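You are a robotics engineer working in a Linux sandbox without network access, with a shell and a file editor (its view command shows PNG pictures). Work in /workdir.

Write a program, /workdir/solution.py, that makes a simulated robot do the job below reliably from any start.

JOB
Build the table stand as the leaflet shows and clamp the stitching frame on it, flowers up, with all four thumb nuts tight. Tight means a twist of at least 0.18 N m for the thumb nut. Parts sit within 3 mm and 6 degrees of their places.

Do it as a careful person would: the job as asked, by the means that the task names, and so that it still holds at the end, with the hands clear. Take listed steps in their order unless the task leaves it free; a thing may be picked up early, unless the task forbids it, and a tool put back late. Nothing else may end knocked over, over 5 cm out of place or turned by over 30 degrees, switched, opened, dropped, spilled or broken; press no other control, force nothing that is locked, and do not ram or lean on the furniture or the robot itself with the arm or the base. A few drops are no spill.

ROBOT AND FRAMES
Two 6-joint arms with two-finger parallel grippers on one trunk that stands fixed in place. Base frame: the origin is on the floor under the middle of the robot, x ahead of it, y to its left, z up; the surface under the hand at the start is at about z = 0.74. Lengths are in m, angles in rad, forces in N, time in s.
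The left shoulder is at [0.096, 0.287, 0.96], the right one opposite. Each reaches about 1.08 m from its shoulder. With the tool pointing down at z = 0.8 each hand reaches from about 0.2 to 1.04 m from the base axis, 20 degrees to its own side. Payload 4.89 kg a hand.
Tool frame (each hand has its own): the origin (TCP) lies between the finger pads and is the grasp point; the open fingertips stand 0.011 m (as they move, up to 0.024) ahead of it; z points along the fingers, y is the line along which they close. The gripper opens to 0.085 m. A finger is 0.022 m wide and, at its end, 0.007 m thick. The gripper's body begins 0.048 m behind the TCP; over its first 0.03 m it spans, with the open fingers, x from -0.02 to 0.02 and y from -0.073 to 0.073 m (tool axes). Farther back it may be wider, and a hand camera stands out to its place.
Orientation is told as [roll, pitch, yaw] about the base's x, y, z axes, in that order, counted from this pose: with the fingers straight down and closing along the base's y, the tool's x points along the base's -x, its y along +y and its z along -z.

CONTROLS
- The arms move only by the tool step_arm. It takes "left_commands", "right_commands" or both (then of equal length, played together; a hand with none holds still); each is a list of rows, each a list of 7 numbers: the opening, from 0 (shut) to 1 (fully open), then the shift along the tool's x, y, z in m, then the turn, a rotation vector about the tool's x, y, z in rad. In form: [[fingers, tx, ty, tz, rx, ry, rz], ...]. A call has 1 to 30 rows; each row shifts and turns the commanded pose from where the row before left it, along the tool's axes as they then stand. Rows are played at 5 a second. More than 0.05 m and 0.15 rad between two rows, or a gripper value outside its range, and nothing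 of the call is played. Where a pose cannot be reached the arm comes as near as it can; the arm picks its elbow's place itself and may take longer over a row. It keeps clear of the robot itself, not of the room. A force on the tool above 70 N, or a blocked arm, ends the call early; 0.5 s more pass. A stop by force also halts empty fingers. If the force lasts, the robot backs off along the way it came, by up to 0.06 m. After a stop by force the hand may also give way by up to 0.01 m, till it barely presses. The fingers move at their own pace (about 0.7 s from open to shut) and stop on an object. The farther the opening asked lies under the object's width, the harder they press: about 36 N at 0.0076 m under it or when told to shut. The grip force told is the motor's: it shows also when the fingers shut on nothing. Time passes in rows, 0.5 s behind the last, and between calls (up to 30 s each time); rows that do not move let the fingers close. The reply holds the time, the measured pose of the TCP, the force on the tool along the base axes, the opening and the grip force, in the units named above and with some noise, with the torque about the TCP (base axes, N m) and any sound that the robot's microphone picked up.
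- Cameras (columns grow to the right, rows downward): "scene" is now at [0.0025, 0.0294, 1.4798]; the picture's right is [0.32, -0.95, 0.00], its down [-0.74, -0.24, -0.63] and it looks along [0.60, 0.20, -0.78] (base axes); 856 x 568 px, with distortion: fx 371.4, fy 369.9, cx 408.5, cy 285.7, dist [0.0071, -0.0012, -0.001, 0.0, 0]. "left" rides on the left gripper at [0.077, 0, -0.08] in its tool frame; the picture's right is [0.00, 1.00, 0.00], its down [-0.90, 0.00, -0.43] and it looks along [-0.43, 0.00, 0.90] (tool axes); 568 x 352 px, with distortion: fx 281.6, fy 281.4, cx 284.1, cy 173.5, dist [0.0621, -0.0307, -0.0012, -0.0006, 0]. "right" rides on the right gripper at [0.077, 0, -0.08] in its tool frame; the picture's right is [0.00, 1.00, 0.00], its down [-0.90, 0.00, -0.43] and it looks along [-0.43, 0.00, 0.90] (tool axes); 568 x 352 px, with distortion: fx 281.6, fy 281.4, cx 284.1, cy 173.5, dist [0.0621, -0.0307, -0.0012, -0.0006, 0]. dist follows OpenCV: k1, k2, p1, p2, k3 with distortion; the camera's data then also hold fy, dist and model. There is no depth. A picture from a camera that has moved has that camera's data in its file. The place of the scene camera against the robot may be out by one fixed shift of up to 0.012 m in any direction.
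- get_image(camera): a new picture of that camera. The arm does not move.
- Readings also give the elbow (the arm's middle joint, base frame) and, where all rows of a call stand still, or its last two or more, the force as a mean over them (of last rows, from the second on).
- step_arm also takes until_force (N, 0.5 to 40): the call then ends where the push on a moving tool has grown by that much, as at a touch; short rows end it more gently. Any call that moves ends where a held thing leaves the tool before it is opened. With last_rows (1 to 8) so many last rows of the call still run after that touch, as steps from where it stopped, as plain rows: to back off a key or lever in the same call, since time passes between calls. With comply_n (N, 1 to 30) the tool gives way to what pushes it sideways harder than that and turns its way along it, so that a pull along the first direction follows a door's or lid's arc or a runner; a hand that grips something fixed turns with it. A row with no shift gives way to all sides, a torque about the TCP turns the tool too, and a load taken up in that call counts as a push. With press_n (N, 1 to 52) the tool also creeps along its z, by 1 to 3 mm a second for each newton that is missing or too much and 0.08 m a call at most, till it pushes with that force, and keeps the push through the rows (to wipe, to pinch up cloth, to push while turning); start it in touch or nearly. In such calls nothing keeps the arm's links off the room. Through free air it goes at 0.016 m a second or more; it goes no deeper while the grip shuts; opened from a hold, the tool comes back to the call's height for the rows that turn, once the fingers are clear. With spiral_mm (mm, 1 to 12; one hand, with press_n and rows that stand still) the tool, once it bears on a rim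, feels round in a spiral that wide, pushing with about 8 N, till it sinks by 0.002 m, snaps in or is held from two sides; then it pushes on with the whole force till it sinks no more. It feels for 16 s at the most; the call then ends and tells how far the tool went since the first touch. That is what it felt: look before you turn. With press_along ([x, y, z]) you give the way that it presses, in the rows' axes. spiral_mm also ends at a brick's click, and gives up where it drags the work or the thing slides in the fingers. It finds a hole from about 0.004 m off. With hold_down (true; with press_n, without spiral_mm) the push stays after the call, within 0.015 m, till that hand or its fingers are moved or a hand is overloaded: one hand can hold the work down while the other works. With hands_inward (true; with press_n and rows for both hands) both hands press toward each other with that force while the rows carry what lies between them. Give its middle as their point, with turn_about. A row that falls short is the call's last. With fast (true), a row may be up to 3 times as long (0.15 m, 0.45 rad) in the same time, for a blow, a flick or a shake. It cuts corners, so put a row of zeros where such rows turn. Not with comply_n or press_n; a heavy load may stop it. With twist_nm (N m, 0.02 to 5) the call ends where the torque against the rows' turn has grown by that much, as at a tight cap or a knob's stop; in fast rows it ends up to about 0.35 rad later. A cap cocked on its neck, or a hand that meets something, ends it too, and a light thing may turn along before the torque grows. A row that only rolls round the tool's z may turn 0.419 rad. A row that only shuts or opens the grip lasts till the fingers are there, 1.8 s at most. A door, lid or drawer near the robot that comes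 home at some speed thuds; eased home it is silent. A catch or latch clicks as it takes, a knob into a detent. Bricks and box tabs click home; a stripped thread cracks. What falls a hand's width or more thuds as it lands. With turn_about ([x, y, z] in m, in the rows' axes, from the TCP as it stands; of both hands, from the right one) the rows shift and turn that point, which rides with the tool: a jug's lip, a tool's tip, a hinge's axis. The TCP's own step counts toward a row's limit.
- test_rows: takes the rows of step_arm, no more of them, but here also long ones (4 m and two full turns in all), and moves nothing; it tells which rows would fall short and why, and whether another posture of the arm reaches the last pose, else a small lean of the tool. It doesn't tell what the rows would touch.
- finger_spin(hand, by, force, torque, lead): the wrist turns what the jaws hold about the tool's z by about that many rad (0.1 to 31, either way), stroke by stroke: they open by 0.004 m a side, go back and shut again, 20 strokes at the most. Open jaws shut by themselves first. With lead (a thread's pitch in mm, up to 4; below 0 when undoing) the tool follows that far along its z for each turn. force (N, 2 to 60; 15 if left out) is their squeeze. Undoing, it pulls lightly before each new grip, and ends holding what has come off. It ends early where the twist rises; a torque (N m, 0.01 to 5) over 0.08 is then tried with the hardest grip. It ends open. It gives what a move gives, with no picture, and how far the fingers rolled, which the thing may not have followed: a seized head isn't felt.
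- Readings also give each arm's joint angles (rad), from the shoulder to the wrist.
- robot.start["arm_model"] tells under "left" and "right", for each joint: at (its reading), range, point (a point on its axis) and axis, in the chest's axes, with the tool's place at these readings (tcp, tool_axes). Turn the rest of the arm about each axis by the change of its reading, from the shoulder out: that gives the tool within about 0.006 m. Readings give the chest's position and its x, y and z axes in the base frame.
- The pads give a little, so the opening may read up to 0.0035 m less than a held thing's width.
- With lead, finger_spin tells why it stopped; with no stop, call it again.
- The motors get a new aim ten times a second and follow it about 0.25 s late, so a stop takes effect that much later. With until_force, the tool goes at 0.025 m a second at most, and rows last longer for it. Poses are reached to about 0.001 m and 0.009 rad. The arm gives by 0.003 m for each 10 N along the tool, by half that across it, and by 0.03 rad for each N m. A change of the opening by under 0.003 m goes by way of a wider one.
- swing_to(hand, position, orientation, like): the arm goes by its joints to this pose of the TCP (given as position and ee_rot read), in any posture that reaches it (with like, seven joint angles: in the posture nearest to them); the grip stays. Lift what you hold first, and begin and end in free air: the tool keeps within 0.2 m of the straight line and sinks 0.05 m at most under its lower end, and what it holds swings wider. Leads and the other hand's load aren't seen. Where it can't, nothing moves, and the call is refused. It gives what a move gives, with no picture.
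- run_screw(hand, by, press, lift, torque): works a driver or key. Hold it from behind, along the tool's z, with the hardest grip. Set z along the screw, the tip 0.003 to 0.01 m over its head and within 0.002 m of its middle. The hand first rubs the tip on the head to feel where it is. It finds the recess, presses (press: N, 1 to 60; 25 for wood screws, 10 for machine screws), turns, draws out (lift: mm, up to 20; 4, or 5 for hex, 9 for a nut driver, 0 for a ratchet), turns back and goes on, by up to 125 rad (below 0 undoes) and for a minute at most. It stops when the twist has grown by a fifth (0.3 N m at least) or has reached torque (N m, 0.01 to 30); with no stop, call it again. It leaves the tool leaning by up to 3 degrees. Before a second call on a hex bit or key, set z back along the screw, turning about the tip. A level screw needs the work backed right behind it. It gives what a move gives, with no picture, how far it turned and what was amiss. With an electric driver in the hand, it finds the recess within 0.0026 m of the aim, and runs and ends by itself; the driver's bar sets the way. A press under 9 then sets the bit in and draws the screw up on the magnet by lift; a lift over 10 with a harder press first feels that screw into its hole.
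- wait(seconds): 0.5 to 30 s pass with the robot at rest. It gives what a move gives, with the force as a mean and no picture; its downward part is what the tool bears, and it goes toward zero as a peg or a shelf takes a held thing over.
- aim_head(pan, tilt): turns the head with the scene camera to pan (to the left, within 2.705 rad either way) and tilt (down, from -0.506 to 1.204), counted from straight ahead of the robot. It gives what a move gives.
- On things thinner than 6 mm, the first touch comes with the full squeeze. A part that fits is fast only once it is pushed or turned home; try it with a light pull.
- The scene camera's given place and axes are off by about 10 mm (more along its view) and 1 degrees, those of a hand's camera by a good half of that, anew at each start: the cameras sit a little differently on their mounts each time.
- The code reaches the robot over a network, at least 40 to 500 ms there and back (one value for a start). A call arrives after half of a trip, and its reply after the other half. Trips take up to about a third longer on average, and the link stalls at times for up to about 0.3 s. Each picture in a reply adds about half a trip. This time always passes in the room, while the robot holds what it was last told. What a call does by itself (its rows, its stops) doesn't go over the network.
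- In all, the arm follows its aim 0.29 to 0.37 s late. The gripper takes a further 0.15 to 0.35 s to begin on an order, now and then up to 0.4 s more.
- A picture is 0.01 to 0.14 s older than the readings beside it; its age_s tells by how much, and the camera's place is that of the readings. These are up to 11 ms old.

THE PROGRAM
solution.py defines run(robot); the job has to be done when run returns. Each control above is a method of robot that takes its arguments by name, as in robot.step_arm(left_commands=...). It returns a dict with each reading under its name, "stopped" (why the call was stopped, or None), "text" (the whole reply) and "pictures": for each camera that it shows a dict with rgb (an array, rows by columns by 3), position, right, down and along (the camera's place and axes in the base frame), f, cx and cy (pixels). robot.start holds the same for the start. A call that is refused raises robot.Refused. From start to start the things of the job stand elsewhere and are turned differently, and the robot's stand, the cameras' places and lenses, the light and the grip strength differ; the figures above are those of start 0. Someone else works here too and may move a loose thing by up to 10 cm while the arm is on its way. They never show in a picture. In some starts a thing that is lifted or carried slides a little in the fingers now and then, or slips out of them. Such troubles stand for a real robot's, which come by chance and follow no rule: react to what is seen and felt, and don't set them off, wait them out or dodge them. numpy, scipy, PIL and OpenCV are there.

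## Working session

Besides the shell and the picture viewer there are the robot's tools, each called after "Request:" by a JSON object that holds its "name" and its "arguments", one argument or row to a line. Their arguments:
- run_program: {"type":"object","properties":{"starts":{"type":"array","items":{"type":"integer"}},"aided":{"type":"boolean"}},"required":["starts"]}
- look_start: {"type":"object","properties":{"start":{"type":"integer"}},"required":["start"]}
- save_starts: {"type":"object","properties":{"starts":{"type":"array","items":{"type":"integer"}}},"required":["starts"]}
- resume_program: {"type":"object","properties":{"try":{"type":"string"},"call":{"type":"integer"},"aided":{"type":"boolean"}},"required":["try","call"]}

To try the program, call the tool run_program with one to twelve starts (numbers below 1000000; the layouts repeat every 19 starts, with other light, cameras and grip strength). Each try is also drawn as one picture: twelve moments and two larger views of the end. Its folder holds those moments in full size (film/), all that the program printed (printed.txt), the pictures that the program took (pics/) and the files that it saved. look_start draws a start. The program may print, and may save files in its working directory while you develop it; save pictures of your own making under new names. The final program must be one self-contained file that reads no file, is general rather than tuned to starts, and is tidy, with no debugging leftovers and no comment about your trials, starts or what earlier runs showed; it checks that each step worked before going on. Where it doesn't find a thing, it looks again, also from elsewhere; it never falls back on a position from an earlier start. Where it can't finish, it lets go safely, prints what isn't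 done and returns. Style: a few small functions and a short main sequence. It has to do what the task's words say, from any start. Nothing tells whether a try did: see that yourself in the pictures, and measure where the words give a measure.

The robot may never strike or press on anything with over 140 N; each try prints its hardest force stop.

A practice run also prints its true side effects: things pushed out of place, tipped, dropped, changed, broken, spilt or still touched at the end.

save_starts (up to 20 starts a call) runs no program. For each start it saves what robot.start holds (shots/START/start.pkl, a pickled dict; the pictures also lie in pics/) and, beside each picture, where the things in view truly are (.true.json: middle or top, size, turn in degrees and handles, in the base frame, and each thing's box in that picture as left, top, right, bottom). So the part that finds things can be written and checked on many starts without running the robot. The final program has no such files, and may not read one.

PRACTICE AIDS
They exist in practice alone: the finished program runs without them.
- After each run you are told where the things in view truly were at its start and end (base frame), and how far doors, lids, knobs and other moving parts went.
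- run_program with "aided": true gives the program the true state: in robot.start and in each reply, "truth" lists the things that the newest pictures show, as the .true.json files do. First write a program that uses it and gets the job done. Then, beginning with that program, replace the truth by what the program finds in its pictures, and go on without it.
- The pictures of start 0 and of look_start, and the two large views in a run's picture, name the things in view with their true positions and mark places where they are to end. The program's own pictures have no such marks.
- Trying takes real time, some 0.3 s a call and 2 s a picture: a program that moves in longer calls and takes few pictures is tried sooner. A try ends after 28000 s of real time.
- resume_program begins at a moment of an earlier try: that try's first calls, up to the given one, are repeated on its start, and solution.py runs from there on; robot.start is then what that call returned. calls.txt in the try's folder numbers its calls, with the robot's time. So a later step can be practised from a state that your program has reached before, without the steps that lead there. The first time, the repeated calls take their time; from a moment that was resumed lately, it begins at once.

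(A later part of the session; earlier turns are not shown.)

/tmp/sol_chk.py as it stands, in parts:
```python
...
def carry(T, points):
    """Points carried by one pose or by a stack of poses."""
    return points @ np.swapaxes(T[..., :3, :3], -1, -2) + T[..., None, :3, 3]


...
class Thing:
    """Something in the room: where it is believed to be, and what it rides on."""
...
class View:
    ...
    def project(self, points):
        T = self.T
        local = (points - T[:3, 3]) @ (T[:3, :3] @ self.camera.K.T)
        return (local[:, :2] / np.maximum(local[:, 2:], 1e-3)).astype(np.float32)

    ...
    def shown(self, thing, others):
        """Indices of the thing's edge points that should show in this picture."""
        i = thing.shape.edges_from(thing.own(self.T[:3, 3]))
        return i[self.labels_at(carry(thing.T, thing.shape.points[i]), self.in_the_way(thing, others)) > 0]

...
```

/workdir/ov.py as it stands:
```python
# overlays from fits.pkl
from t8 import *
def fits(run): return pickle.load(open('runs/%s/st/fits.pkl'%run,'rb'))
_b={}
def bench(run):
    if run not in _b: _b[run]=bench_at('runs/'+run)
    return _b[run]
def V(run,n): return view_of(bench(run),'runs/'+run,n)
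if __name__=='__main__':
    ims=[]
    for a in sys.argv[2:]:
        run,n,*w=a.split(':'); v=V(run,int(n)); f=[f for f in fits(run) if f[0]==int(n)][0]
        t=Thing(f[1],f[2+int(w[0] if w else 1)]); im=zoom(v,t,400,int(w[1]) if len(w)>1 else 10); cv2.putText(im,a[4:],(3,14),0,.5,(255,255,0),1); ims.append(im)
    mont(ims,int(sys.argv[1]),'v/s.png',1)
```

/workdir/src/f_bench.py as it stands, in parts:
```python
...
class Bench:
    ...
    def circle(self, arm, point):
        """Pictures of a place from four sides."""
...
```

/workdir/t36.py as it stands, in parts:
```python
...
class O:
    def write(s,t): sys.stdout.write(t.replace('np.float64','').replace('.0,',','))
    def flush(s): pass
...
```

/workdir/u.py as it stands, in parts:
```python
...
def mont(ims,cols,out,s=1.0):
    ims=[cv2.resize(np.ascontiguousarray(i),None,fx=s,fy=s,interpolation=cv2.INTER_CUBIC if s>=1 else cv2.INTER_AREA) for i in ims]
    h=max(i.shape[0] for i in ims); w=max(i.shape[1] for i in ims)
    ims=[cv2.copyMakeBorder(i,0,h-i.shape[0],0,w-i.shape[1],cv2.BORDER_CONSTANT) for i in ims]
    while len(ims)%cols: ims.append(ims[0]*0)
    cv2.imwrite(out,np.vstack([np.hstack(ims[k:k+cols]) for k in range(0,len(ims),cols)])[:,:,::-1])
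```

```bash
cd /workdir && export OMP_NUM_THREADS=1 OPENBLAS_NUM_THREADS=1 && grep -A45 'does not sit' runs/030_start714/log.txt | grep -v 'miss\|mount\|travel' | sed 's/np.float64//g;s/\.0,/,/g' | cut -c1-140 | head -24; cat > t48.py <<'E'
from ov import *
ims=[]
for run,n in (('030_start701',43),('030_start714',53)):
    v=V(run,n); f=[f for f in fits(run) if f[0]==n][0]
    for T in f[2:4]:
        t=Thing('frame',T); im=cv2.resize(np.clip(v.image,0,255).astype('uint8'),None,fx=1.6,fy=1.6,interpolation=cv2.INTER_CUBIC)
        for p in v.project(carry(t.T,t.shape.points[v.shown(t,[])]))*1.6+.3: cv2.circle(im,(int(round(p[0])),int(round(p[1]))),1,(0,255,255),-1)
        ims.append(im)
mont(ims,2,'v/s.png',1)
E
python t48.py
```

```text
SETBACK the frame does not sit in its place
      pic 55 call 236
      pic 56 call 238
      pic 57 call 240
      pic 58 call 242
  review board 0.4 [-1, 0, 0, 0, 0, 0.1]
  review leg rack 0.84 [-0.3, -0.5, 0, 0, 0, -0.1]
  review post rack 0.82 [-0.1, -0.3, 0, 0, 0, 0.0]
  review dish 0.78 [0.2, 0.6, 0, 0, 0, -0.2]
  review pincushion 0.82 [0, -0.5, 0, 0, 0, -1.2]
  review holder 0.78 [0.1, 0.3, 0, 0, 0, -0.0]
  review toe clamp 0.81 [-0.6, -0.1, 0, 0, 0, -0.0]
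  review toe clamp 0.52 [-0.6, 0.3, 0, 0, 0, 0.0]
  review thumb nut 0.1 [-0.6, -7.2, 0, 0, 0, 2.0]
  review thumb nut 0.46 [-0.7, 0.4, 0, 0, 0, -0.5]
  review thumb nut 0.8 [-0.7, -0.2, 0, 0, 0, 1.5]
  review chart post 0.79 [-0.1, 0.1, 0, 0, 0, -0.0]
  search board 1 11 [(0.44, [585, 202, 740, 0, 0, -0.0])]
  search frame 3 5 []
  search thumb nut 12 2 [(0.38, [751, 394, 767, 46, 0, 57.0])]
      pic 59 call 245
      pic 60 call 247
```

View /workdir/v/s.png

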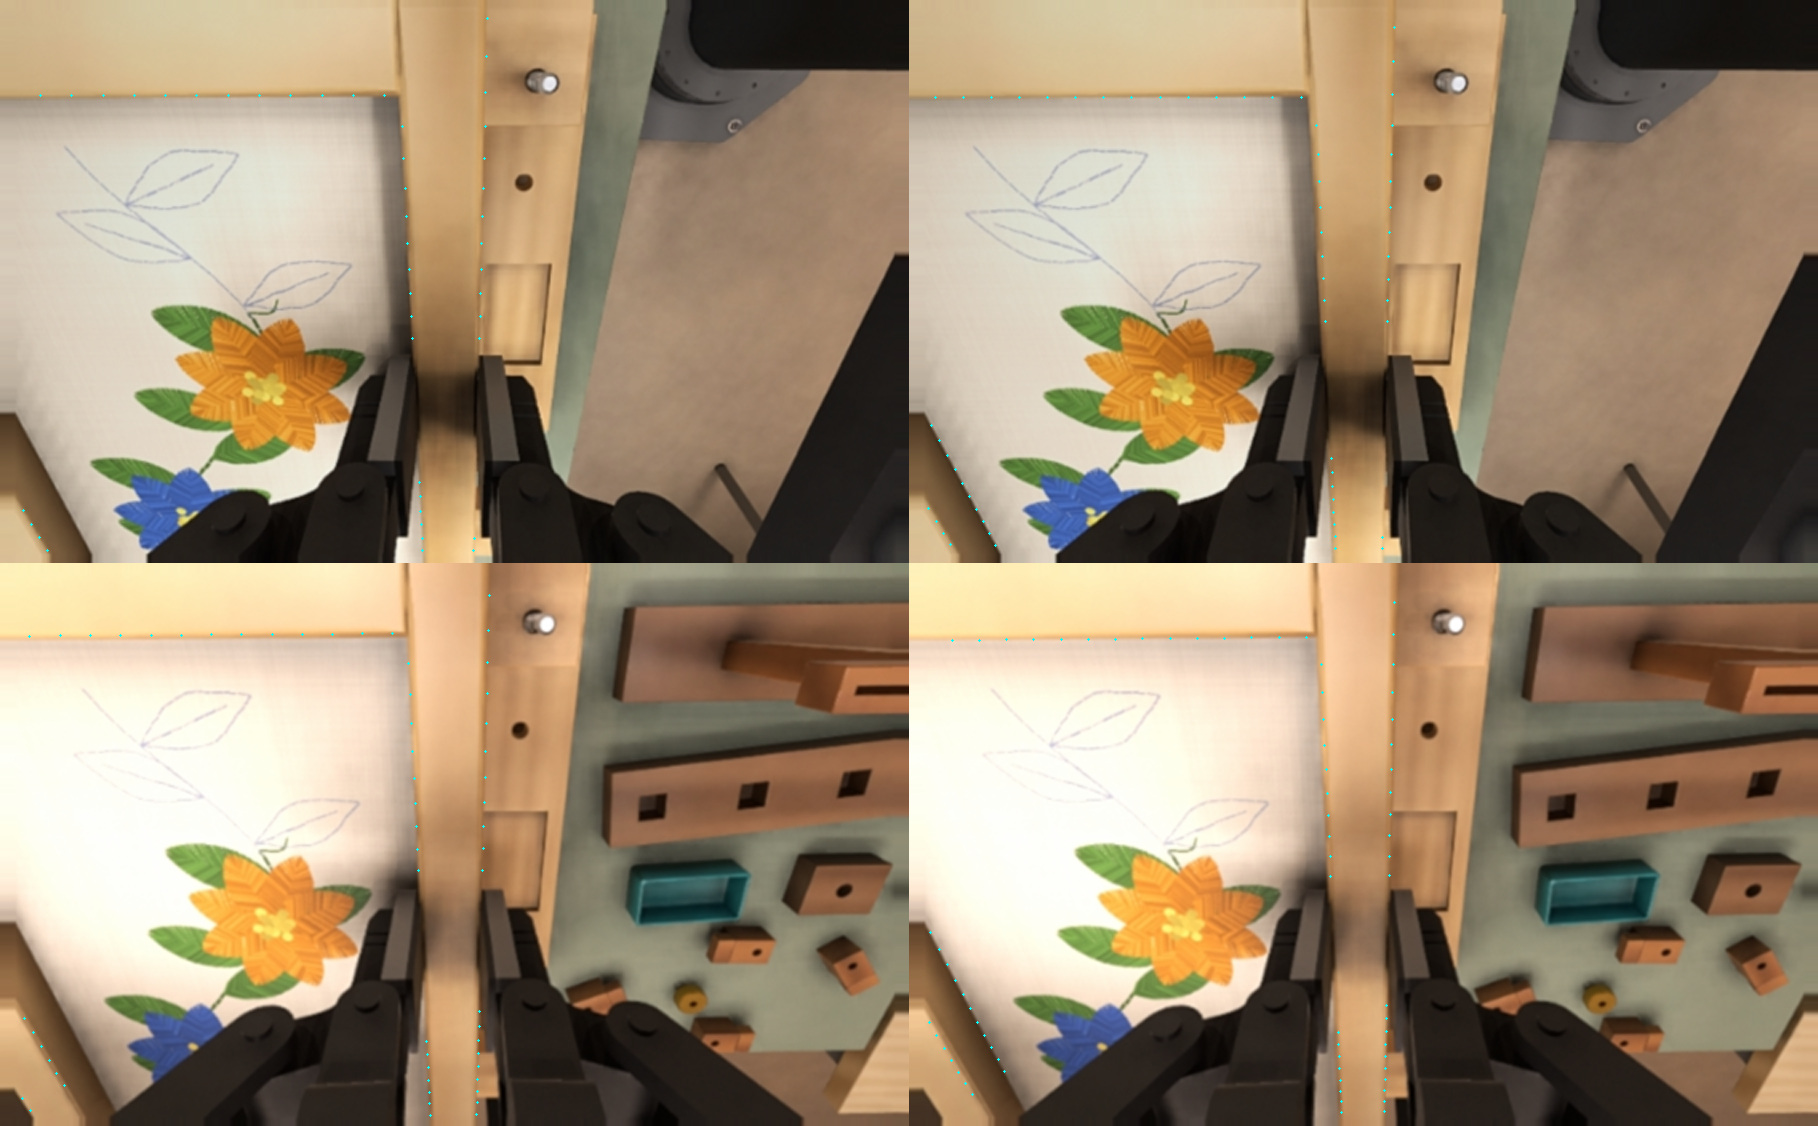

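```bash
cd /workdir && cp -r src src_030 && wc -l src/*.py && cat src/g_job.py
```

```text
    74 src/a_geometry.py
   114 src/a_log.py
   196 src/b_shapes.py
   327 src/c_vision.py
   181 src/d_arm.py
   194 src/e_plan.py
   238 src/f_bench.py
   513 src/g_job.py
  1837 total


# ---------------------------------------------------------------- measuring from close by

def measure(bench, part, view):
    """Correct a lying part's pose; True if it was about right. A card is seen edge on, which tells nothing along it."""
    spin = 0.2 * (part.kind not in ROUND or lean_of(part.T) > 0.2)
    score, T = bench.sight(part, [view], (0.004, 0.004, 0, 0, 0, spin))
    log('  seen', round(score, 2), pp(inv(part.T) @ T))
    dev_fit(part, T, bench.known(part))  # dev
    if score < 0.35:
        bench.lose(part)
        raise Setback(f'the {part.kind} is not where it was')
    before = part.T
    part.move_to(T @ pose((inv(T) @ before)[:3, 3] * (part.kind == 'card', 0, 0)))
    return sits(part, before)


def measure_in_hand(arm, view, jolted=False):
    """Correct where the held part sits in the fingers; False if it is not seen there. It is taken to have slid,
    or to have turned as well, only where that fits clearly better. A tall part hangs plumb unless it was jolted,
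    and its slide is felt; a leg that is held by its stud may have turned round that."""
    held, fits = arm.carried(view.tool), []
    roll, yaw = 0.04 if held.kind == 'frame' else 0.002, 0.1 if arm.width < 0.6 * arm.gripped else 0.003
    for slide, pitch in [(0, 0), (0, 0.05)][:1 + jolted] if held.kind in TALL else [(0, 0), (0.003, 0), (0.003, 0.05)]:
        changes = itertools.product((0, 1.5 * slide, 3 * slide), (0, -3 * pitch, 3 * pitch))
        starts = [shifted(view.tool, -UP * down) @ pose(turn=(0, turn, 0)) @ arm.load.T for down, turn in set(changes)]
        fits.append(best_fit(held, starts, [view], (0.002, 0.0002, slide, roll, pitch, yaw), (), view.tool))
    trust, sideways = 1.02 if jolted else 1.09, [norm((T @ inv(arm.load.T) - view.tool)[:2, 3]) for _, T in fits]
    score, T = fits[np.argmax([score / trust ** k / (1 + (sideways[k] / 0.005) ** 4) for k, (score, _) in enumerate(fits)])]
    log('  in hand', round(score, 2), pp(inv(view.tool) @ T @ inv(arm.load.T)), 'of', *[round(s, 2) for s, _ in fits])
    dev_fit(held, T, [])  # dev
    if score > 0.35 and held.kind != 'card':
        arm.load.move_to(inv(view.tool) @ T)
        if held.kind in TIPS:
            measure_tip(arm, view)
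    return score > 0.35


def measure_tip(arm, view):
    """Correct the held part's swing in the fingers by its lower end alone, if that shows."""
    tip, lever = Thing(arm.load.kind, view.tool @ arm.load.T, TIPS[arm.load.kind]), norm(arm.load.T[:3, 3])
    starts = [view.tool @ pose(turn=(0, swing / lever, 0)) @ arm.load.T for swing in np.linspace(-0.005, 0.005, 9)]
    score, T = best_fit(tip, starts, [view], (0, 0, 0, 0.0003 / lever, 0.002 / lever, 0), (), view.tool, (2, 2, 2))
    log('  tip', round(score, 2), len(view.shown(tip, ())), (inv(view.tool) @ T - arm.load.T)[:3, 3] * 1000)
    dev_fit(tip, T, [])  # dev
    if score > 0.5:
        arm.load.move_to(inv(view.tool) @ T)


def measure_stand(bench, views, hiding=()):
    """Correct the stand's pose; False if it is not where it was."""
    others = [*bench.known(bench.board), *hiding]
    stand = fit(bench.whole(bench.board), views, (0.001, 0.001, 0, 0, 0, 0.005), others, (6, 4, 3, 2, 2))
    score = likeness(stand, views, others)
    log('  stand', round(score, 2), [len(view.shown(stand, others)) for view in views], pp(inv(bench.board.T) @ stand.T, 2))
    if score > 0.33:
        bench.shift(bench.board, stand.T)
    else:
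        bench.lose(bench.board)
    return score > 0.33


def measure_seat(bench, views, held, seat):
    """The seat's pose in the room, by the edges of just those parts that take the held one."""
    kind, goal = PARTS[held.kind].base, Thing(held.kind, bench.board.T @ seat)
    bases = [thing for thing in bench.known() if thing.kind == kind and thing.is_near(goal, 0.005)]
    base = Thing(kind, bench.board.T, joined([(thing.shape, inv(bench.board.T) @ thing.T) for thing in bases], 0.003))
    others = [thing for thing in bench.known() if thing not in bases] + [held]
    fit(base, views, (0.0003, 0.0003, 0, 0, 0, 0.02 if kind == 'chart post' else 0.001), others, (3, 2, 2))
    log('  seat', round(likeness(base, views, others), 2), [len(view.shown(base, others)) for view in views], pp(inv(goal.T) @ base.T @ seat, 2))
    return base.T @ seat


def is_seen_sitting(bench, part, views):
    """Whether the pictures show the part at the pose that it is believed to have."""
    spin = 0.1 * (part.kind not in ROUND)
    fits = [bench.sight(part, views, spread) for spread in ((0.002, 0.002, 0, 0, 0, spin), (0.002, 0.002, 0.003, 0.05, 0.05, spin))]
    score, T = fits[int(part.kind == 'frame' or fits[1][0] > 1.3 * fits[0][0])]
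    log('  placed', part.kind, round(score, 2), pp(inv(part.T) @ T), 'of', *[round(s, 2) for s, _ in fits])
    dev_fit(part, T, bench.known(part))  # dev
    return score > 0.4 and sits(Thing(part.kind, T), part.T)


# ---------------------------------------------------------------- feeling a part into its seat

TIGHT, TWIST = 0.19, 0.27


def feel_slide(arm, T, depth):
    """Touch the rim beside the opening with the load; gives how far that has slid down in the fingers."""
    rim = shifted(T, UP * depth + 0.004 * T[:3, 1])
    arm.move(shifted(rim, UP * 0.06))
    force = arm.force
    arm.play([shifted(rim, UP * z / 1000) for z in (*range(56, 12, -4), *range(12, -11, -2), -10, -10)], until_force=3)
    slide = arm.tool[2, 3] - 0.0003 * (arm.force - force)[2] - rim[2, 3] if arm.stopped else 0
    log('    slide', round(slide * 1000, 1), arm.force - force, bool(arm.stopped), arm.time)
    arm.play([shifted(arm.aim, UP * 0.004)])
    return slide


def peck(arm, T, depth, tries):
    """Dip the load into its opening, where that was seen and round about; gives the tool's end pose once it goes in."""
    lever = norm(arm.load.T[:3, 3])
    across, along = (0.0005 + 0.0015 * lever) * T[:3, 1], (0.0005 + 0.004 * lever) * np.cross(T[:3, 1], UP)
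    force, steps = (3, [*range(-2, 6), 5.5, 5.5]) if arm.load.kind == 'card' else (25, [-1, 1, 3.3, 5.5, 5.5])
    for k in range(tries):
        here = shifted(T, np.sqrt(k) * (along * np.cos(2.4 * k) + across * np.sin(2.4 * k)))
        arm.move(shifted(here, UP * (depth + 0.003)), step=0.02)
        here = shifted(here, (here - arm.tool)[:3, :3] @ arm.load.T[:3, 3] * (1, 1, 0))
        dip, torque = [shifted(here, UP * (depth - z / 1000)) for z in steps], arm.torque
        arm.play(dip, until_force=force)
        sunk, cocked = T[2, 3] + depth - arm.tool[2, 3], arm.load.kind in WIDE and norm(arm.torque - torque) > 0.13
        log('    peck', k, pp(pose(-T[:3, 3]) @ arm.tool @ inv(T) @ pose(T[:3, 3]), 2), 'F', arm.force, 'M', arm.torque - torque, arm.time)
        if sunk > 0.0033 and not cocked:
            return here
        T = shifted(T, UP * max(0, -sunk - 0.001))
    arm.play([shifted(arm.aim, UP * (arm.tool - arm.aim)[2, 3])])


def spiral(arm, T, depth):
    """Feel round on the rim for the opening; gives the tool's end pose if the load sinks in."""
    arm.move(shifted(T, UP * (max(depth, arm.tool[2, 3] - T[2, 3]) + 0.0015)), step=0.01)
    arm.play([arm.aim] * 2, press_n=9, spiral_mm=4, press_along=(-arm.aim[2, :3]).tolist())
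    arm.take_up()
    log('    spiral', pp(pose(-T[:3, 3]) @ arm.tool @ inv(T) @ pose(T[:3, 3]), 2), arm.force, arm.time, tail(arm.reply))
    if arm.tool[2, 3] < T[2, 3] + depth - 0.003:
        return shifted(arm.aim, UP * (T - arm.aim)[2, 3])


def lower(arm, T, depth):
    """Lower the load till it sits with the tool at T; False if it sticks much higher up, or if nothing bears it."""
    end, deeper = shifted(T, -0.002 * UP), shifted(T, -0.009 * UP)
    for force in (8, 18):
        arm.play(arm.between(arm.aim, end, 0.003) + [end] * 2, until_force=force)
        log('    lower', pp(pose(-T[:3, 3]) @ arm.tool @ inv(T) @ pose(T[:3, 3]), 2), arm.force, arm.torque, arm.time, bool(arm.stopped))
        if arm.tool[2, 3] < T[2, 3] + 0.002:
            break
    borne = arm.stopped or arm.force[2] > 2.5 or not arm.play(arm.between(arm.aim, deeper, 0.0015) + [deeper] * 2, until_force=3)
    log('    borne', bool(borne), (arm.tool - T)[2, 3] * 1000)
    return bool(borne) and arm.tool[2, 3] < T[2, 3] + 0.4 * depth


def find_opening(arm, T, depth):
    """The tool's end pose once the load has entered its seat, or None. A long load would only cock in a spiral."""
    if arm.load.kind in WIDE + TALL:
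        return peck(arm, T, depth, 9)
    end = peck(arm, T, depth, 6)
    return spiral(arm, T, depth) if end is None else end


def insert(arm, T, depth):
    """Bring the load into a seat of this depth, with the tool to end at about T; False if it does not go in."""
    end = find_opening(arm, T, depth)
    return end is not None and lower(arm, end, depth)


def rock_in(arm, T, depth):
    """Dip one corner of the card into the slot, slide it to the slot's end, and only then lower the other corner."""
    corners = [T @ arm.load.T @ mm(x=45 * side, yaw=90 - 90 * side) for side in BOTH]
    _, tilted, along = best((arm.spare(S := corner @ pose(turn=(0, 0.17, 0)) @ inv(corner) @ T), S, corner[:3, 0]) for corner in corners)
    end = find_opening(arm, shifted(tilted, -0.004 * along), depth)
    if end is None:
        return False
    aside = np.cross(UP, along) * (np.cross(UP, along) @ (end - tilted)[:3, 3])
    way = [shifted(S, aside + 0.002 * along + UP * (depth - 0.0055)) for S in (tilted, T)]
    arm.play(arm.between(arm.aim, way[0], 0.002) + arm.between(*way, 0.002), until_force=8)
    log('    rocked', arm.force, arm.torque)
    return lower(arm, shifted(T, aside), depth)


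def slide_in(arm, T, depth):
    """Set the frame down askew, the corner at the hand first and well inside. Draw that end to its fence and
    lower the other end; then draw the gripped rail to the end blocks and lower the other rail."""
    sides = np.sign(inv(arm.load.T)[:2, 3])
    corner = T @ arm.load.T @ mm(*sides * (130, 75))

    def askew(x, y, z, pitch, roll):
        return corner @ mm(*sides * (x, y), z) @ pose(turn=(-roll * sides[1], pitch * sides[0], 0)) @ inv(corner) @ T

    def follow(*stops):
        ways = [arm.between(*ends, 0.002, 0.01) + [ends[1]] for ends in itertools.pairwise([arm.aim, *stops])]
        return arm.play(sum(ways, []), until_force=15)

    arm.move(askew(-3, -2.5, 14, 0.035, 0.03), step=0.02)
    if not (follow(*(askew(x, -2.5, 2, 0.035, 0.03) for x in (-3, 2.5, 0.8)), end := askew(0.8, -2.5, 2, 0, 0.03))
            and lower(arm, shifted(end, -0.002 * UP), depth)):
        return False
    z = 1000 * (arm.tool - end)[2, 3] + 2
    return (follow(*(askew(0.8, y, z + 1.2, 0, 0.03) for y in (-2.5, 2.2, 0.7)), askew(0.8, 0.7, z + 1.2, 0, 0))
            and lower(arm, askew(0.8, 0.7, z, 0, 0), depth))


def spin(arm):
    """Run a loose nut two and a half turns down; False if it stops before that."""
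    arm.call('finger_spin', hand=arm.side, by=15.5, force=15, torque=TWIST, lead=1)
    arm.take_up()
    arm.opening = float(arm.width)
    log('    spin', pp(arm.tool), arm.force, arm.width, arm.time, tail(arm.reply))
    if 'nothing' in (arm.stopped or ''):
        raise Setback('the thumb nut has left the fingers')
    return not arm.stopped


def start_thread(arm, T, depth):
    """Set the nut on the stud and run it down to just over the clamp; False if no stud is felt."""
    arm.move(shifted(T, UP * (depth + 0.003)), step=0.01)
    force = arm.force
    arm.play([shifted(T, UP * (depth - z / 1000)) for z in (0, 2, 3.5, 3.5, 3.5)])
    log('    on stud', (arm.tool - T)[:3, 3] * 1000, arm.force - force)
    if (arm.tool - arm.aim)[2, 3] + 0.0003 * (arm.force - force)[2] < 0.0014:
        return False
    arm.play([shifted(T, UP * (depth - 0.002))] * 2)
    if spin(arm):
        arm.move(shifted(T, UP * 0.003))
        spin(arm)
    return True


# ---------------------------------------------------------------- picking and putting

def reach_for(bench, part, move):
    """Look at the part from close by and bring the open fingers round it; gives the tool's pose there."""
    arm = bench.use(move.arm)
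    arm.opening = move.opening
    bench.go(backed(part.T @ move.hold, 0.075))
    if part.on is bench.board:
        if not measure_stand(bench, [arm.look()]):
            raise Setback('the stand is not where it was')
    elif not measure(bench, part, arm.look()):
        arm.move(backed(part.T @ move.hold, 0.075))
        measure(bench, part, arm.look())
    T = part.T @ move.hold
    arm.move(backed(T, 0.05), T, until_force=8)
    return T


def grip(part, move):
    move.arm.grip(0)
    log('  gripped', round(float(move.arm.width) * 1000, 1), 'of', move.width * 1000, move.arm.force, move.arm.time, move.arm.reply.get(move.arm.side + '_finger_force'))
    if not max(move.width - 0.004, 0.0007) < move.arm.width < move.width + 0.003:
        raise Setback(f'the {part.kind} is not in the grip')


def lift(bench):
    """Raise the load a little, and take it out from under anything that stands over it."""
    arm, things = bench.arm, bench.known()
    arm.move(shifted(arm.aim, UP * 0.03), step=0.011)
    for by, heading in itertools.product((0, 0.03, 0.06), np.arange(8) * np.pi / 4):
        aside = shifted(arm.aim, by * level(heading))
        way = np.array(arm.between(arm.aim, aside, 0.01) + arm.between(aside, shifted(aside, UP * 0.1), 0.01))
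        if arm.keeps_off(way, things, 0.001):
            log('   lift aside', by, heading) if by else 0  # dev
            return by and arm.move(aside, step=0.02)


def pick(bench, part, move):
    """Grip the part and lift it off."""
    arm, T = move.arm, reach_for(bench, part, move)
    miss = pose((inv(T) @ arm.tool)[:3, 3] * (1, 0, 1), turn_of(inv(T) @ arm.tool) * (0, 1, 0))
    bench.lose(part)
    grip(part, move)
    bench.found(part, part.T)
    bench.held, arm.load, arm.gripped = part, Thing(part.kind, inv(move.hold @ miss)), float(arm.width)
    lift(bench)


def draw_back(arm, opening):
    arm.grip(opening)
    arm.move(backed(arm.aim, 0.025), backed(arm.aim, 0.085), step=0.03)


def let_go(bench, T, on=None):
    """Leave the held part at this pose and draw back."""
    arm, part = bench.arm, bench.held
    part.move_to(T)
    arm.load, bench.held, part.on = None, None, on
    draw_back(arm, max(arm.gripped + 0.008, float(arm.width)))


def line_up(bench, seat, depth, jolted):
    """Hold the part over its seat and measure both, anew if the stand has moved or the part has slid;
    gives the tool's end pose. If the camera will look past the seat there, it is shown the seat beforehand."""
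    arm = bench.arm
    for attempt in range(4):
        before, goal = arm.load.T, bench.board.T @ seat
        over = shifted(goal @ inv(before), UP * (depth + 0.06))
        views = bench.circle(arm, goal[:3, 3]) if lean_of(over @ MOUNT) > 1 else []
        bench.go(over)
        views.append(view := arm.look())
        if not measure_stand(bench, views, [arm.carried(view.tool)]):
            bench.look_again()
            continue
        if not measure_in_hand(arm, view, jolted) and (attempt or arm.load.kind not in TALL):
            raise Setback(f'the {arm.load.kind} is not seen in the hand')
        T = dev_offset(measure_seat(bench, views, arm.carried(view.tool), seat)) @ inv(arm.load.T)
        slide = feel_slide(arm, T, depth) if arm.load.kind in TALL else 0
        if abs(slide) < 0.003:
            return shifted(T, UP * slide)
        arm.load.move_to(inv(T) @ shifted(T @ before, -slide * UP))
    raise Setback(f'the {arm.load.kind} cannot be lined up')


def put(bench, seat):
    """Fit the held part into its seat on the stand, and see that it sits there."""
    arm, part = bench.arm, bench.held
    depth = PARTS[part.kind].depth / 1000
    feel = {'frame': slide_in, 'thumb nut': start_thread, 'card': rock_in}.get(part.kind, insert)
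    if not any(feel(arm, line_up(bench, seat, depth, attempt > 0), depth) for attempt in range(4)):
        raise Setback(f'the {part.kind} does not go in')
    let_go(bench, shifted(bench.board.T @ seat, UP * 0.002 * (part.kind == 'thumb nut')), bench.board)
    if not is_seen_sitting(bench, part, bench.circle(arm, part.middle) if part.kind == 'card' else [arm.look()]):
        bench.lose(part)
        raise Setback(f'the {part.kind} does not sit in its place')


def set_down(bench, goal):
    """Put the held part on the table, or back into its rack. One that touches down early has slid in the fingers."""
    arm = bench.arm
    for attempt in range(3):
        bench.go(shifted(goal @ inv(arm.load.T), UP * 0.08))
        measure_in_hand(arm, arm.look(), attempt > 0)
        T = goal @ inv(arm.load.T)
        if not arm.play(arm.between(arm.aim, shifted(T, UP * 0.02), 0.005), until_force=5):
            arm.load.move_to(inv(shifted(T, UP * (arm.tool - T)[2, 3])) @ goal)
        elif insert(arm, T, 0.012):
            break
    let_go(bench, goal)


def free_hand(arm):
    """Lift what the hand holds, or else open it and draw it back."""
    if arm.load:
        arm.move(shifted(arm.aim, UP * 0.045), step=0.01)
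    else:
        draw_back(arm, min(max(arm.opening, float(arm.width) + 0.008), 0.085))


def recover(bench):
    """After a setback: free the hand, look at the place again, and put back what is still held."""
    arm = bench.arm
    arm.settle()
    arm.troubles.append(arm.tool)
    if bench.held and not arm.holds_on():
        bench.lose(bench.held)
        arm.load = bench.held = None
    with contextlib.suppress(Setback):
        free_hand(arm)
    bench.look_again()
    dev_truth(bench); dev_save(bench, '')  # dev
    if bench.held:
        set_down(bench, bench.held.T)


# ---------------------------------------------------------------- the job

def nudge(bench, part):
    """Push a part that cannot be gripped as it lies to where it has more room."""
    if push := Planner(bench.arms, bench.known(part)).push(part, bench.spots):
        arm, T, way = push
        log('nudge', arm.side, pp(part.T), pp(T), way * 1000)
        bench.use(arm).opening = 0
        bench.go(backed(T, 0.05))
        arm.move(T, until_force=4)
        arm.play(arm.between(T, shifted(T, way), 0.004), until_force=4)
    bench.lose(part)


def choose(bench, kind, place):
    """The part of this kind that is easiest to move, its move, and whether that ends at the place or on the table.
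    One that lies in the way at the place comes first. If none can be gripped, one is nudged."""
    goals = alike(kind, bench.board.T @ place)
    parts = [thing for thing in bench.known() if thing.kind == kind and thing.on is not bench.board]
    parts = [part for part in parts if part.gap_to(Thing(kind, goals[0])) < 0.005] or parts
    parts = [part for part in parts if part is DEV.get('last')] or parts  # dev
    planners = {part: Planner(bench.arms, bench.known(part)) for part in parts}
    moves = [(-move.cost, part, move) for part in parts if (move := planners[part].move(kind, part.T, goals))]
    if kind in DEV.get('nudge', []): DEV['nudge'].remove(kind); nudge(bench, parts[0]); raise Setback('dev nudge')  # dev
    if moves:
        return *best(moves)[1:], True
    for cramped, part in itertools.product((False, True), parts):
        if move := planners[part].relay(part, goals, bench.spots, bench.board.T[2, 3], cramped):
            return part, move, False
    for part in parts[:1]:
        nudge(bench, part)
    raise Setback(f'no {kind} can be taken')


def mount(bench, kind, place):
    """Take a part of this kind to this place of the stand, by way of the table if it needs another grip."""
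    for _ in range(5):
        if part := bench.mounted(kind, place):
            return part
        part, move, direct = choose(bench, kind, place)
        seat = inv(bench.board.T) @ move.goal
        log(kind, pp(place, 0), direct, round(move.cost, 2), move.arm.side, pp(part.T), pp(inv(move.hold)), round(move.opening, 3), '' if direct else pp(move.goal))
        pick(bench, part, move)
        dev_drop(bench, seat); dev_fake(bench)  # dev
        if direct:
            put(bench, seat)
            continue
        set_down(bench, move.goal)
        if not is_seen_sitting(bench, part, [move.arm.look()]):
            bench.lose(part)
            bench.look_again()
    raise Setback(f'no grip takes the {kind} to its place')


def visit(bench, part):
    """Bring the open fingers round a part that is on the stand; gives the move and the tool's pose."""
    move = Planner(bench.arms, bench.known(part)).move(part.kind, part.T, part.T[None])
    if not move:
        raise Setback(f'the {part.kind} on the stand cannot be reached')
    log('visit', part.kind, round(move.cost, 2), move.arm.side)
    return move, reach_for(bench, part, move)


def square_up(bench, clamp):
    """Straighten a loose clamp on its stud by gripping it once."""
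    move, _ = visit(bench, clamp)
    grip(clamp, move)
    draw_back(move.arm, move.width + 0.008)


def twist(nut, move, T, torque):
    """Turn the nut by up to half a turn with the hardest grip; True if it resists with this torque."""
    arm = move.arm
    arm.move(T @ pose(turn=UP * (arm.posture(T)[1] - 1.5)))
    grip(nut, move)
    before = arm.tool  # dev
    arm.play([arm.aim @ pose(turn=UP * angle) for angle in np.linspace(0.1, 3, 30)], twist_nm=torque)
    resists = 'torque grew' in (arm.stopped or '')
    log('TW', torque, resists, 'by %.2f' % turn_of(inv(before) @ arm.tool)[2], arm.force, arm.torque[2])
    arm.grip(move.width + 0.01)
    return resists


def tighten(bench, nut, place):
    """Turn a nut that is on its stud down till it is tight, then a little more if the grip is strong enough."""
    nut.move_to(bench.board.T @ place @ mm(z=1))
    move, T = visit(bench, nut)
    bench.lose(nut)
    if not any(twist(nut, move, T, TIGHT) for _ in range(8)):
        raise Setback('the nut does not get tight')
    twist(nut, move, T, TWIST)
    dev_twist(move.arm, T)  # dev
    bench.found(nut, bench.board.T @ place)
    nut.on = bench.board
    draw_back(move.arm, move.arm.opening)


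def fasten(bench, kind, place):
    """Run a nut down this stud, straighten the clamp under it, and make it tight."""
    nut = mount(bench, kind, place)
    if DEV.get('loose'): return  # dev
    square_up(bench, min((t for t in bench.known() if t.kind == 'toe clamp'), key=lambda t: norm(t.middle - nut.middle)))
    tighten(bench, nut, place)


def build(bench, left):
    """Work through the steps, and strike each off once it is done."""
    if not dev_restore(bench):  # dev
        bench.get_to_know()
    dev_lay(bench)  # dev
    for kind, places in STEPS:
        step, bench.begun[kind] = fasten if kind == 'thumb nut' else mount, places
        for place in sorted(places, key=lambda T: -norm((bench.board.T @ T)[:3, 3] - bench.arms[0].foot)):
            if RESUME and bench.mounted(kind, place): left.remove(kind); continue  # dev
            if kind not in DEV.get('only', [kind]): continue  # dev
            dev_save(bench, kind)  # dev
            if kind in (STOP_AT, DEV.get('stop')): raise Setback('stop')  # dev
            if DEV.get('go_on'): dev_go_on(bench, lambda: keep_trying(lambda: step(bench, kind, place), lambda: recover(bench), 4), kind); continue  # dev
            keep_trying(lambda: step(bench, kind, place), lambda: recover(bench), 8)
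            dev_again(bench, kind, place)  # dev
            left.remove(kind)
    dev_save(bench, kind)  # dev
    dev_end(bench)  # dev


def inspect(bench):
    """The parts that pictures from all sides do not show in their places, not even from close by."""
    def in_doubt(part, views):
        near = bench.shows(part, views)
        return near and not any(is_seen_sitting(bench, part, [view]) for view in near)

    views = bench.circle(bench.arms[0], bench.board.middle + 0.07 * UP)
    bench.shift(bench.board, bench.sight(bench.board, views)[1])
    parts = [part for part in bench.known() if part.on is bench.board and in_doubt(part, views)]
    return [part.kind for part in parts if in_doubt(part, bench.circle(bench.arms[0], part.middle))]


def withdraw(bench):
    """Put back what is held, and take both hands clear."""
    with contextlib.suppress(Setback):
        bench.arm.settle()
        free_hand(bench.arm)
        if bench.held:
            set_down(bench, bench.held.T)
    with contextlib.suppress(Setback):
        bench.use(None)


def run(robot):
    robot = dev_start(robot)  # dev
    bench = Bench(robot)
    left = [kind for kind, places in STEPS for _ in places]
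    try:
        build(bench, left)
        left = inspect(bench)
    except Setback as setback:
        print('stopped:', setback)
    withdraw(bench)
    print('not done: ' + ', '.join(left) if left else 'the stand is built and the frame is clamped')
```

```bash
cd /workdir && cat src/f_bench.py && cat build.py && cat ed.py
```

```text
# ---------------------------------------------------------------- knowing where things are

LOOSE = {'frame': 1, 'side bar': 2, 'dish': 1, 'pincushion': 1, 'holder': 1, 'toe clamp': 4, 'thumb nut': 4}
AREA = (0.25, -0.5), (1.1, 0.85)
LEANS = [(a, b, 0) for a, b in itertools.product((0, -0.2, 0.2, -0.55, 0.55), repeat=2) if abs(a) + abs(b) < 0.6]
TOPPLES = [(a, b, 0) for a, b in itertools.product(np.arange(-5, 6) * 0.15, repeat=2) if np.hypot(a, b) < 0.8]


class Bench:
    """The two arms and what is known of the things on the table."""

    def __init__(self, robot):
        self.arms = [Arm(robot, side) for side in ('left', 'right')]
        self.board = Thing('board', np.eye(4))
        self.all = [self.board, Thing('leaflet', np.eye(4))]
        for name, contents in RACKS.items():
            rack = Thing(name, np.eye(4))
            self.all += [rack] + [Thing(kind, seat, on=rack) for kind, seat in contents]
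        self.all += [Thing(kind, np.eye(4)) for kind, count in LOOSE.items() for _ in range(count)]
        self.lost, self.spots = [thing for thing in self.all if not thing.on], []
        self.arm, self.held, self.begun = self.arms[0], None, {}

    def known(self, *without):
        """The things whose places are known, but for these and what rides on them."""
        gone = [*self.lost, *without]
        return [thing for thing in self.all if thing not in gone and thing.on not in gone and thing is not self.held]

    def mounted(self, kind, place):
        """The part of this kind that sits at this place of the stand, or None."""
        there = (self.board.T @ place)[:3, 3]
        return next((t for t in self.known() if t.on is self.board and t.kind == kind and norm(t.T[:3, 3] - there) < 0.02), None)

    def whole(self, base):
        """A thing and what rides on it, as one."""
        riders = [(thing.shape, inv(base.T) @ thing.T) for thing in self.all if thing.on is base]
        return Thing(base.kind, base.T, joined([(base.shape, np.eye(4))] + riders) if riders else base.shape)

    def shift(self, base, T):
        change = T @ inv(base.T)
        for thing in self.all:
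            if base in (thing, thing.on):
                thing.move_to(change @ thing.T)

    def lose(self, thing):
        thing.on = None
        self.lost += [thing] * (thing not in self.lost)

    def found(self, thing, T):
        self.shift(thing, T)
        self.lost.remove(thing)

    def go(self, target, arm=None):
        (arm or self.arm).travel(target, [thing for thing in self.all if thing is not self.held])

    def use(self, arm):
        """Take the other arm out of the way."""
        for other in self.arms:
            if other is not arm and not other.parked:
                self.go(other.park, other)
            other.parked = other is not arm
        self.arm = arm
        return arm

    def survey(self, arm):
        """Pictures of this arm's half of the table from high up."""
        views, rows = [], [(0.45, 0), (0.58, 0.06), (0.68, 0.15)]
        self.use(arm).opening = 0 if arm.load else 0.085
        for y, order in zip((0.15 + 0.43 * arm.sign, 0.13 + 0.15 * arm.sign), (1, -1)):
            for x, ahead in rows[::order]:
                self.go(arm.looking((x, y, 1.15), (x + ahead, y, TABLE)))
                views.append(arm.look(arm.load))
        return views

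    def circle(self, arm, point):
        """Pictures of a place from four sides."""
        views, toward = [], unit((arm.foot - point) * (1, 1, 0))
        self.use(arm).opening = 0 if arm.load else 0.085
        for turn, back in ((-1.9, 0.12), (-0.6, 0.2), (0.6, 0.06), (1.9, 0.12)):
            heading = np.arctan2(-toward[1], -toward[0]) + turn
            for k, height in itertools.product(np.arange(0, 0.4, 0.02), (1.06, 1.12, 1.18)):
                eye = point * (1, 1, 0) + k * toward - back * level(heading) + UP * height
                T = arm.looking(eye, point + 0.3 * k * toward - 0.02 * level(heading), heading)
                if arm.spare(T) > 0.02 and arm.is_free(T[None], self.known()):
                    self.go(T)
                    views.append(arm.look(arm.load))
                    break
        return views

    def find_board(self, camera, views):
        """The bare board, as a camera shows it that is still to be corrected."""
        found = []
        for T in itertools.islice(Mosaic(views, *AREA).guesses(self.board.shape, pose(UP * TABLE), (), np.pi / 2, 3), 4):
            board = fit(Thing('board', T), views, reaches=(12, 8, 6, 4, 3), camera=camera)
            found.append((likeness(board, views), board.T))
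            camera.fix = np.eye(4)
        log('  board', [(round(s, 2), pp(T)) for s, T in found])
        return best(found + [(0, None)])

    def calibrate(self, arm):
        """Survey the table, and correct the hand camera by the board's edges, seen from all sides."""
        views, first = self.survey(arm), self.board in self.lost
        for view in views:
            arm.camera.learn_tint(view)
        score, T = self.find_board(arm.camera, views) if first else (1, self.board.T)
        if score < 0.45:
            raise Setback('the board is not found')
        near, spread = self.circle(arm, T[:3, 3] + 0.011 * UP), (0.02, 0.02, 0.003 * first, 0, 0, 0.1)
        board = fit(Thing('board', T), near, spread, reaches=(16, 12, 8, 6, 4), camera=arm.camera)
        board = max((Thing('board', board.T @ mm(yaw=90 * k)) for k in range(4)), key=lambda thing: likeness(thing, near))
        fit(board, views + near, spread, reaches=(4, 3, 2, 2, 2), camera=arm.camera)
        log('  calibrated', arm.side, pp(board.T), round(likeness(board, near), 2), pp(arm.camera.fix))
        if likeness(board, near) < 0.7:
            arm.camera.fix = np.eye(4)
            self.lose(self.board)
            raise Setback('the board is not where it was seen')
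        if first:
            self.found(self.board, board.T)
        for view in views + near:
            del view.labels
        return views + near

    def rests(self, kind, dropped=False, leans=((0, 0, 0),)):
        """The ways in which a thing may lie on the table or in the holder; once dropped, also on the board or up on the stand."""
        dropped &= kind in PARTS
        ways = PARTS[kind].rests if dropped or kind == 'pincushion' else [(0, 0)]
        heights = [0, 0.022, 0.127][:1 + dropped * (1 + any(thing.kind == 'side bar' and thing.on for thing in self.all))]
        places = [*itertools.product(ways, heights, leans)] + [((0, 0), 0.007, (0, 0, 0))] * (kind == 'pincushion')
        rests = [resting(kind, way, self.board.T[2, 3] + height, lean) for way, height, lean in places]
        return [rest for rest in rests if not dropped or Thing(kind, rest).high[2] < TABLE + 0.24]

    def sight(self, thing, views, spread=FLAT):
        """How well and where the pictures show a thing near its believed pose; a card's lean in its slot is left out."""
        seen = self.whole(thing) if thing is self.board else thing
        others = self.known(thing) if thing is self.board else [other for other in self.known() if other is not thing]
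        fits = []
        for lean in (0, -0.035, 0.035, -0.07, 0.07) if thing.kind == 'card' else (0,):
            score, T = best_fit(seen, [thing.T @ pose(turn=(lean, 0, 0))], views, spread, others)
            fits.append((score, T @ pose(turn=(-lean, 0, 0))))
        return best(fits)

    def recall(self, part, views, around):
        """Look for a lost part in and over the free seats that parts of its kind come from or go to.
        Around a given place, a tall part may also lean far out of its seat."""
        others, fits = self.known(), [(0.5, None, None, None)]
        seats = [(base, seat) for base in others for kind, seat in RACKS.get(base.kind, ()) if kind == part.kind]
        for base, seat in seats + [(self.board, seat) for seat in self.begun.get(part.kind, ())]:
            there = Thing(part.kind, base.T @ seat)
            if base in others and not any(other.kind == part.kind and other.overlaps(there) for other in others):
                starts = [shifted(there.T, UP * z) @ pose(turn=(lean, 0, 0))
                          for z in np.arange(0, PARTS[part.kind].depth + 4, 5) / 1000 for lean in (0, -0.06, 0.06)]
                if around is not None and part.kind in TALL and norm((there.middle - around)[:2]) < 0.2:
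                    starts += [shifted(there.T, UP * 0.015 * norm(lean)) @ pose(turn=lean) for lean in TOPPLES]
                score, T = best_fit(there, starts, best_views(there, views, others, 3), FREE, others)
                log('  recall', part.kind, base.kind, round(score, 2), pp(inv(there.T) @ T))
                fits.append((score - 30 * max(0, norm((T - there.T)[:2, 3]) - 0.002 - 0.015 * lean_of(T)), T, base, there.T))
        _, T, base, seated = best(fits)
        if base:
            self.found(part, T)
            if sits(part, seated):
                part.on = base
                part.move_to(seated)

    def seek(self, views, dropped=False, least=LIKELY, around=None):
        """Look for the lost things in these pictures; around a given place, also for parts that lean on something."""
        mosaic = Mosaic(views, *AREA)
        nears = [Mosaic(views, around[:2] - 0.26, around[:2] + 0.26, known) for known in (self.known(), ()) if around is not None]
        for kind in dict.fromkeys(thing.kind for thing in self.all if thing in self.lost):
            for thing in [thing for thing in self.lost if thing.kind == kind and dropped]:
                self.recall(thing, views, around)
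            if lost := [thing for thing in self.lost if thing.kind == kind]:
                model, others = self.whole(lost[0]), self.known()
                outline, enough = (LEAFLET_FOOT, 0.25) if kind == 'leaflet' else (SHAPES[kind], least)
                found = mosaic.search(model, outline, self.rests(kind, dropped), others, len(lost), enough)
                for near in nears:
                    if kind in PARTS and len(distinct(found, SURE)) < len(lost):
                        found += near.search(model, outline, self.rests(kind, True, LEANS), others, len(lost), SURE, True)
                for thing, (_, seen) in zip(lost, distinct(found, enough)):
                    self.found(thing, seen.T)
        return mosaic

    def get_to_know(self):
        """Correct both cameras, then find every thing and the places of the table where a part may be set down."""
        views = []
        for arm in self.arms:
            views += keep_trying(lambda: self.calibrate(arm), lambda: arm.settle(), 3)
        mosaic = self.seek(views)
        self.seek(views, True, 0.5)
        self.spots = mosaic.bare_spots() + [thing.middle[:2] for thing in self.known() if thing.kind in PARTS and not thing.on]
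        for arm in self.arms:
            arm.surroundings = [Thing('surroundings', pose((0.7, mosaic.right_edge(), TABLE)), SURROUNDINGS)]

    def shows(self, thing, views):
        """The pictures that should show the thing best; none if even these would show little of it."""
        others = [other for other in self.known() if other is not thing]
        near = best_views(thing, views, others, 3)
        edges = near and len(thing.shape.edges_from(thing.own(near[0].T[:3, 3])))
        return near if near and len(near[0].shown(thing, others)) > 0.25 * edges + 12 else []

    def review(self, views):
        """Drop from the known things those that these pictures should show but don't, and take up those that they clearly show."""
        for thing in sorted(self.known(), key=lambda thing: bool(thing.on)):
            if thing.on is not self.board and thing in self.known() and (near := self.shows(thing, views)):
                score, T = self.sight(thing, near)
                log('  review', thing.kind, round(score, 2), pp(inv(thing.T) @ T))
                if score > (0.2 if thing.kind == 'leaflet' else 0.3 if thing.on else 0.42):
                    self.shift(thing, T)
                else:
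                    self.lose(thing)
        self.seek(views, True, SURE)

    def look_again(self):
        """Look round the hand's place, and over the whole table if something is still missing."""
        first, place = self.arm, self.arm.tool[:3, 3] * (1, 1, 0) + UP * TABLE
        views = self.circle(first, place)
        self.review(views)
        if self.lost:
            views += [view for arm in sorted(self.arms, key=lambda arm: arm is first) for view in self.survey(arm)]
            self.review(views)
            self.seek(views, True, 0.5, place)
        self.use(first)
        if self.board in self.lost:
            raise Setback('the stand is not found')


def keep_trying(action, remedy, times):
    """Do the action; after each setback apply the remedy and do it anew."""
    for attempt in range(times):
        try:
            if attempt:
                remedy()
            return action()
        except Setback as setback:
            log('SETBACK', str(setback)[:150])
            print('setback:', setback)
            if attempt == times - 1:
                raise
import glob,sys,re
src=''.join(open(f).read() for f in sorted(glob.glob('/workdir/src/[a-z]_*.py')))
args=dict(a.split('=',1) for a in sys.argv[1:] if '=' in a)
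if 'final' in sys.argv:
    src=''.join(l for l in src.splitlines(True) if not l.rstrip().endswith('# dev') and not l.lstrip().startswith('log('))
else:
    src=src.replace("[], [0, 0], None, None  # dev","[], [0, 0], %r, %r  # dev"%(args.get('stop'),args.get('resume')))
src=src.replace('TRACE, DEV = [], {}','TRACE, DEV = [], '+args.get('dev','{}'))
if 'final' in sys.argv: src=src.replace('dev_offset(measure_seat(bench, views, arm.carried(view.tool), seat))','measure_seat(bench, views, arm.carried(view.tool), seat)').replace('\n        bench.get_to_know()','\n    bench.get_to_know()')
compile(src,'solution.py','exec'); open('/workdir/solution.py','w').write(src); print(len(src.splitlines()),'lines')
def sub(f,a,b):
    f='/workdir/src/'+f+'.py'*(f[-3:]!='.py') if '/' not in f else f
    s=open(f).read(); assert s.count(a)==1,(f,a,s.count(a)); open(f,'w').write(s.replace(a,b))
def cut(f,a,b,new):
    f='/workdir/src/'+f+'.py'*(f[-3:]!='.py'); s=open(f).read(); i=s.index(a); j=s.index(b,i) if b else len(s); open(f,'w').write(s[:i]+new+s[j:])
```

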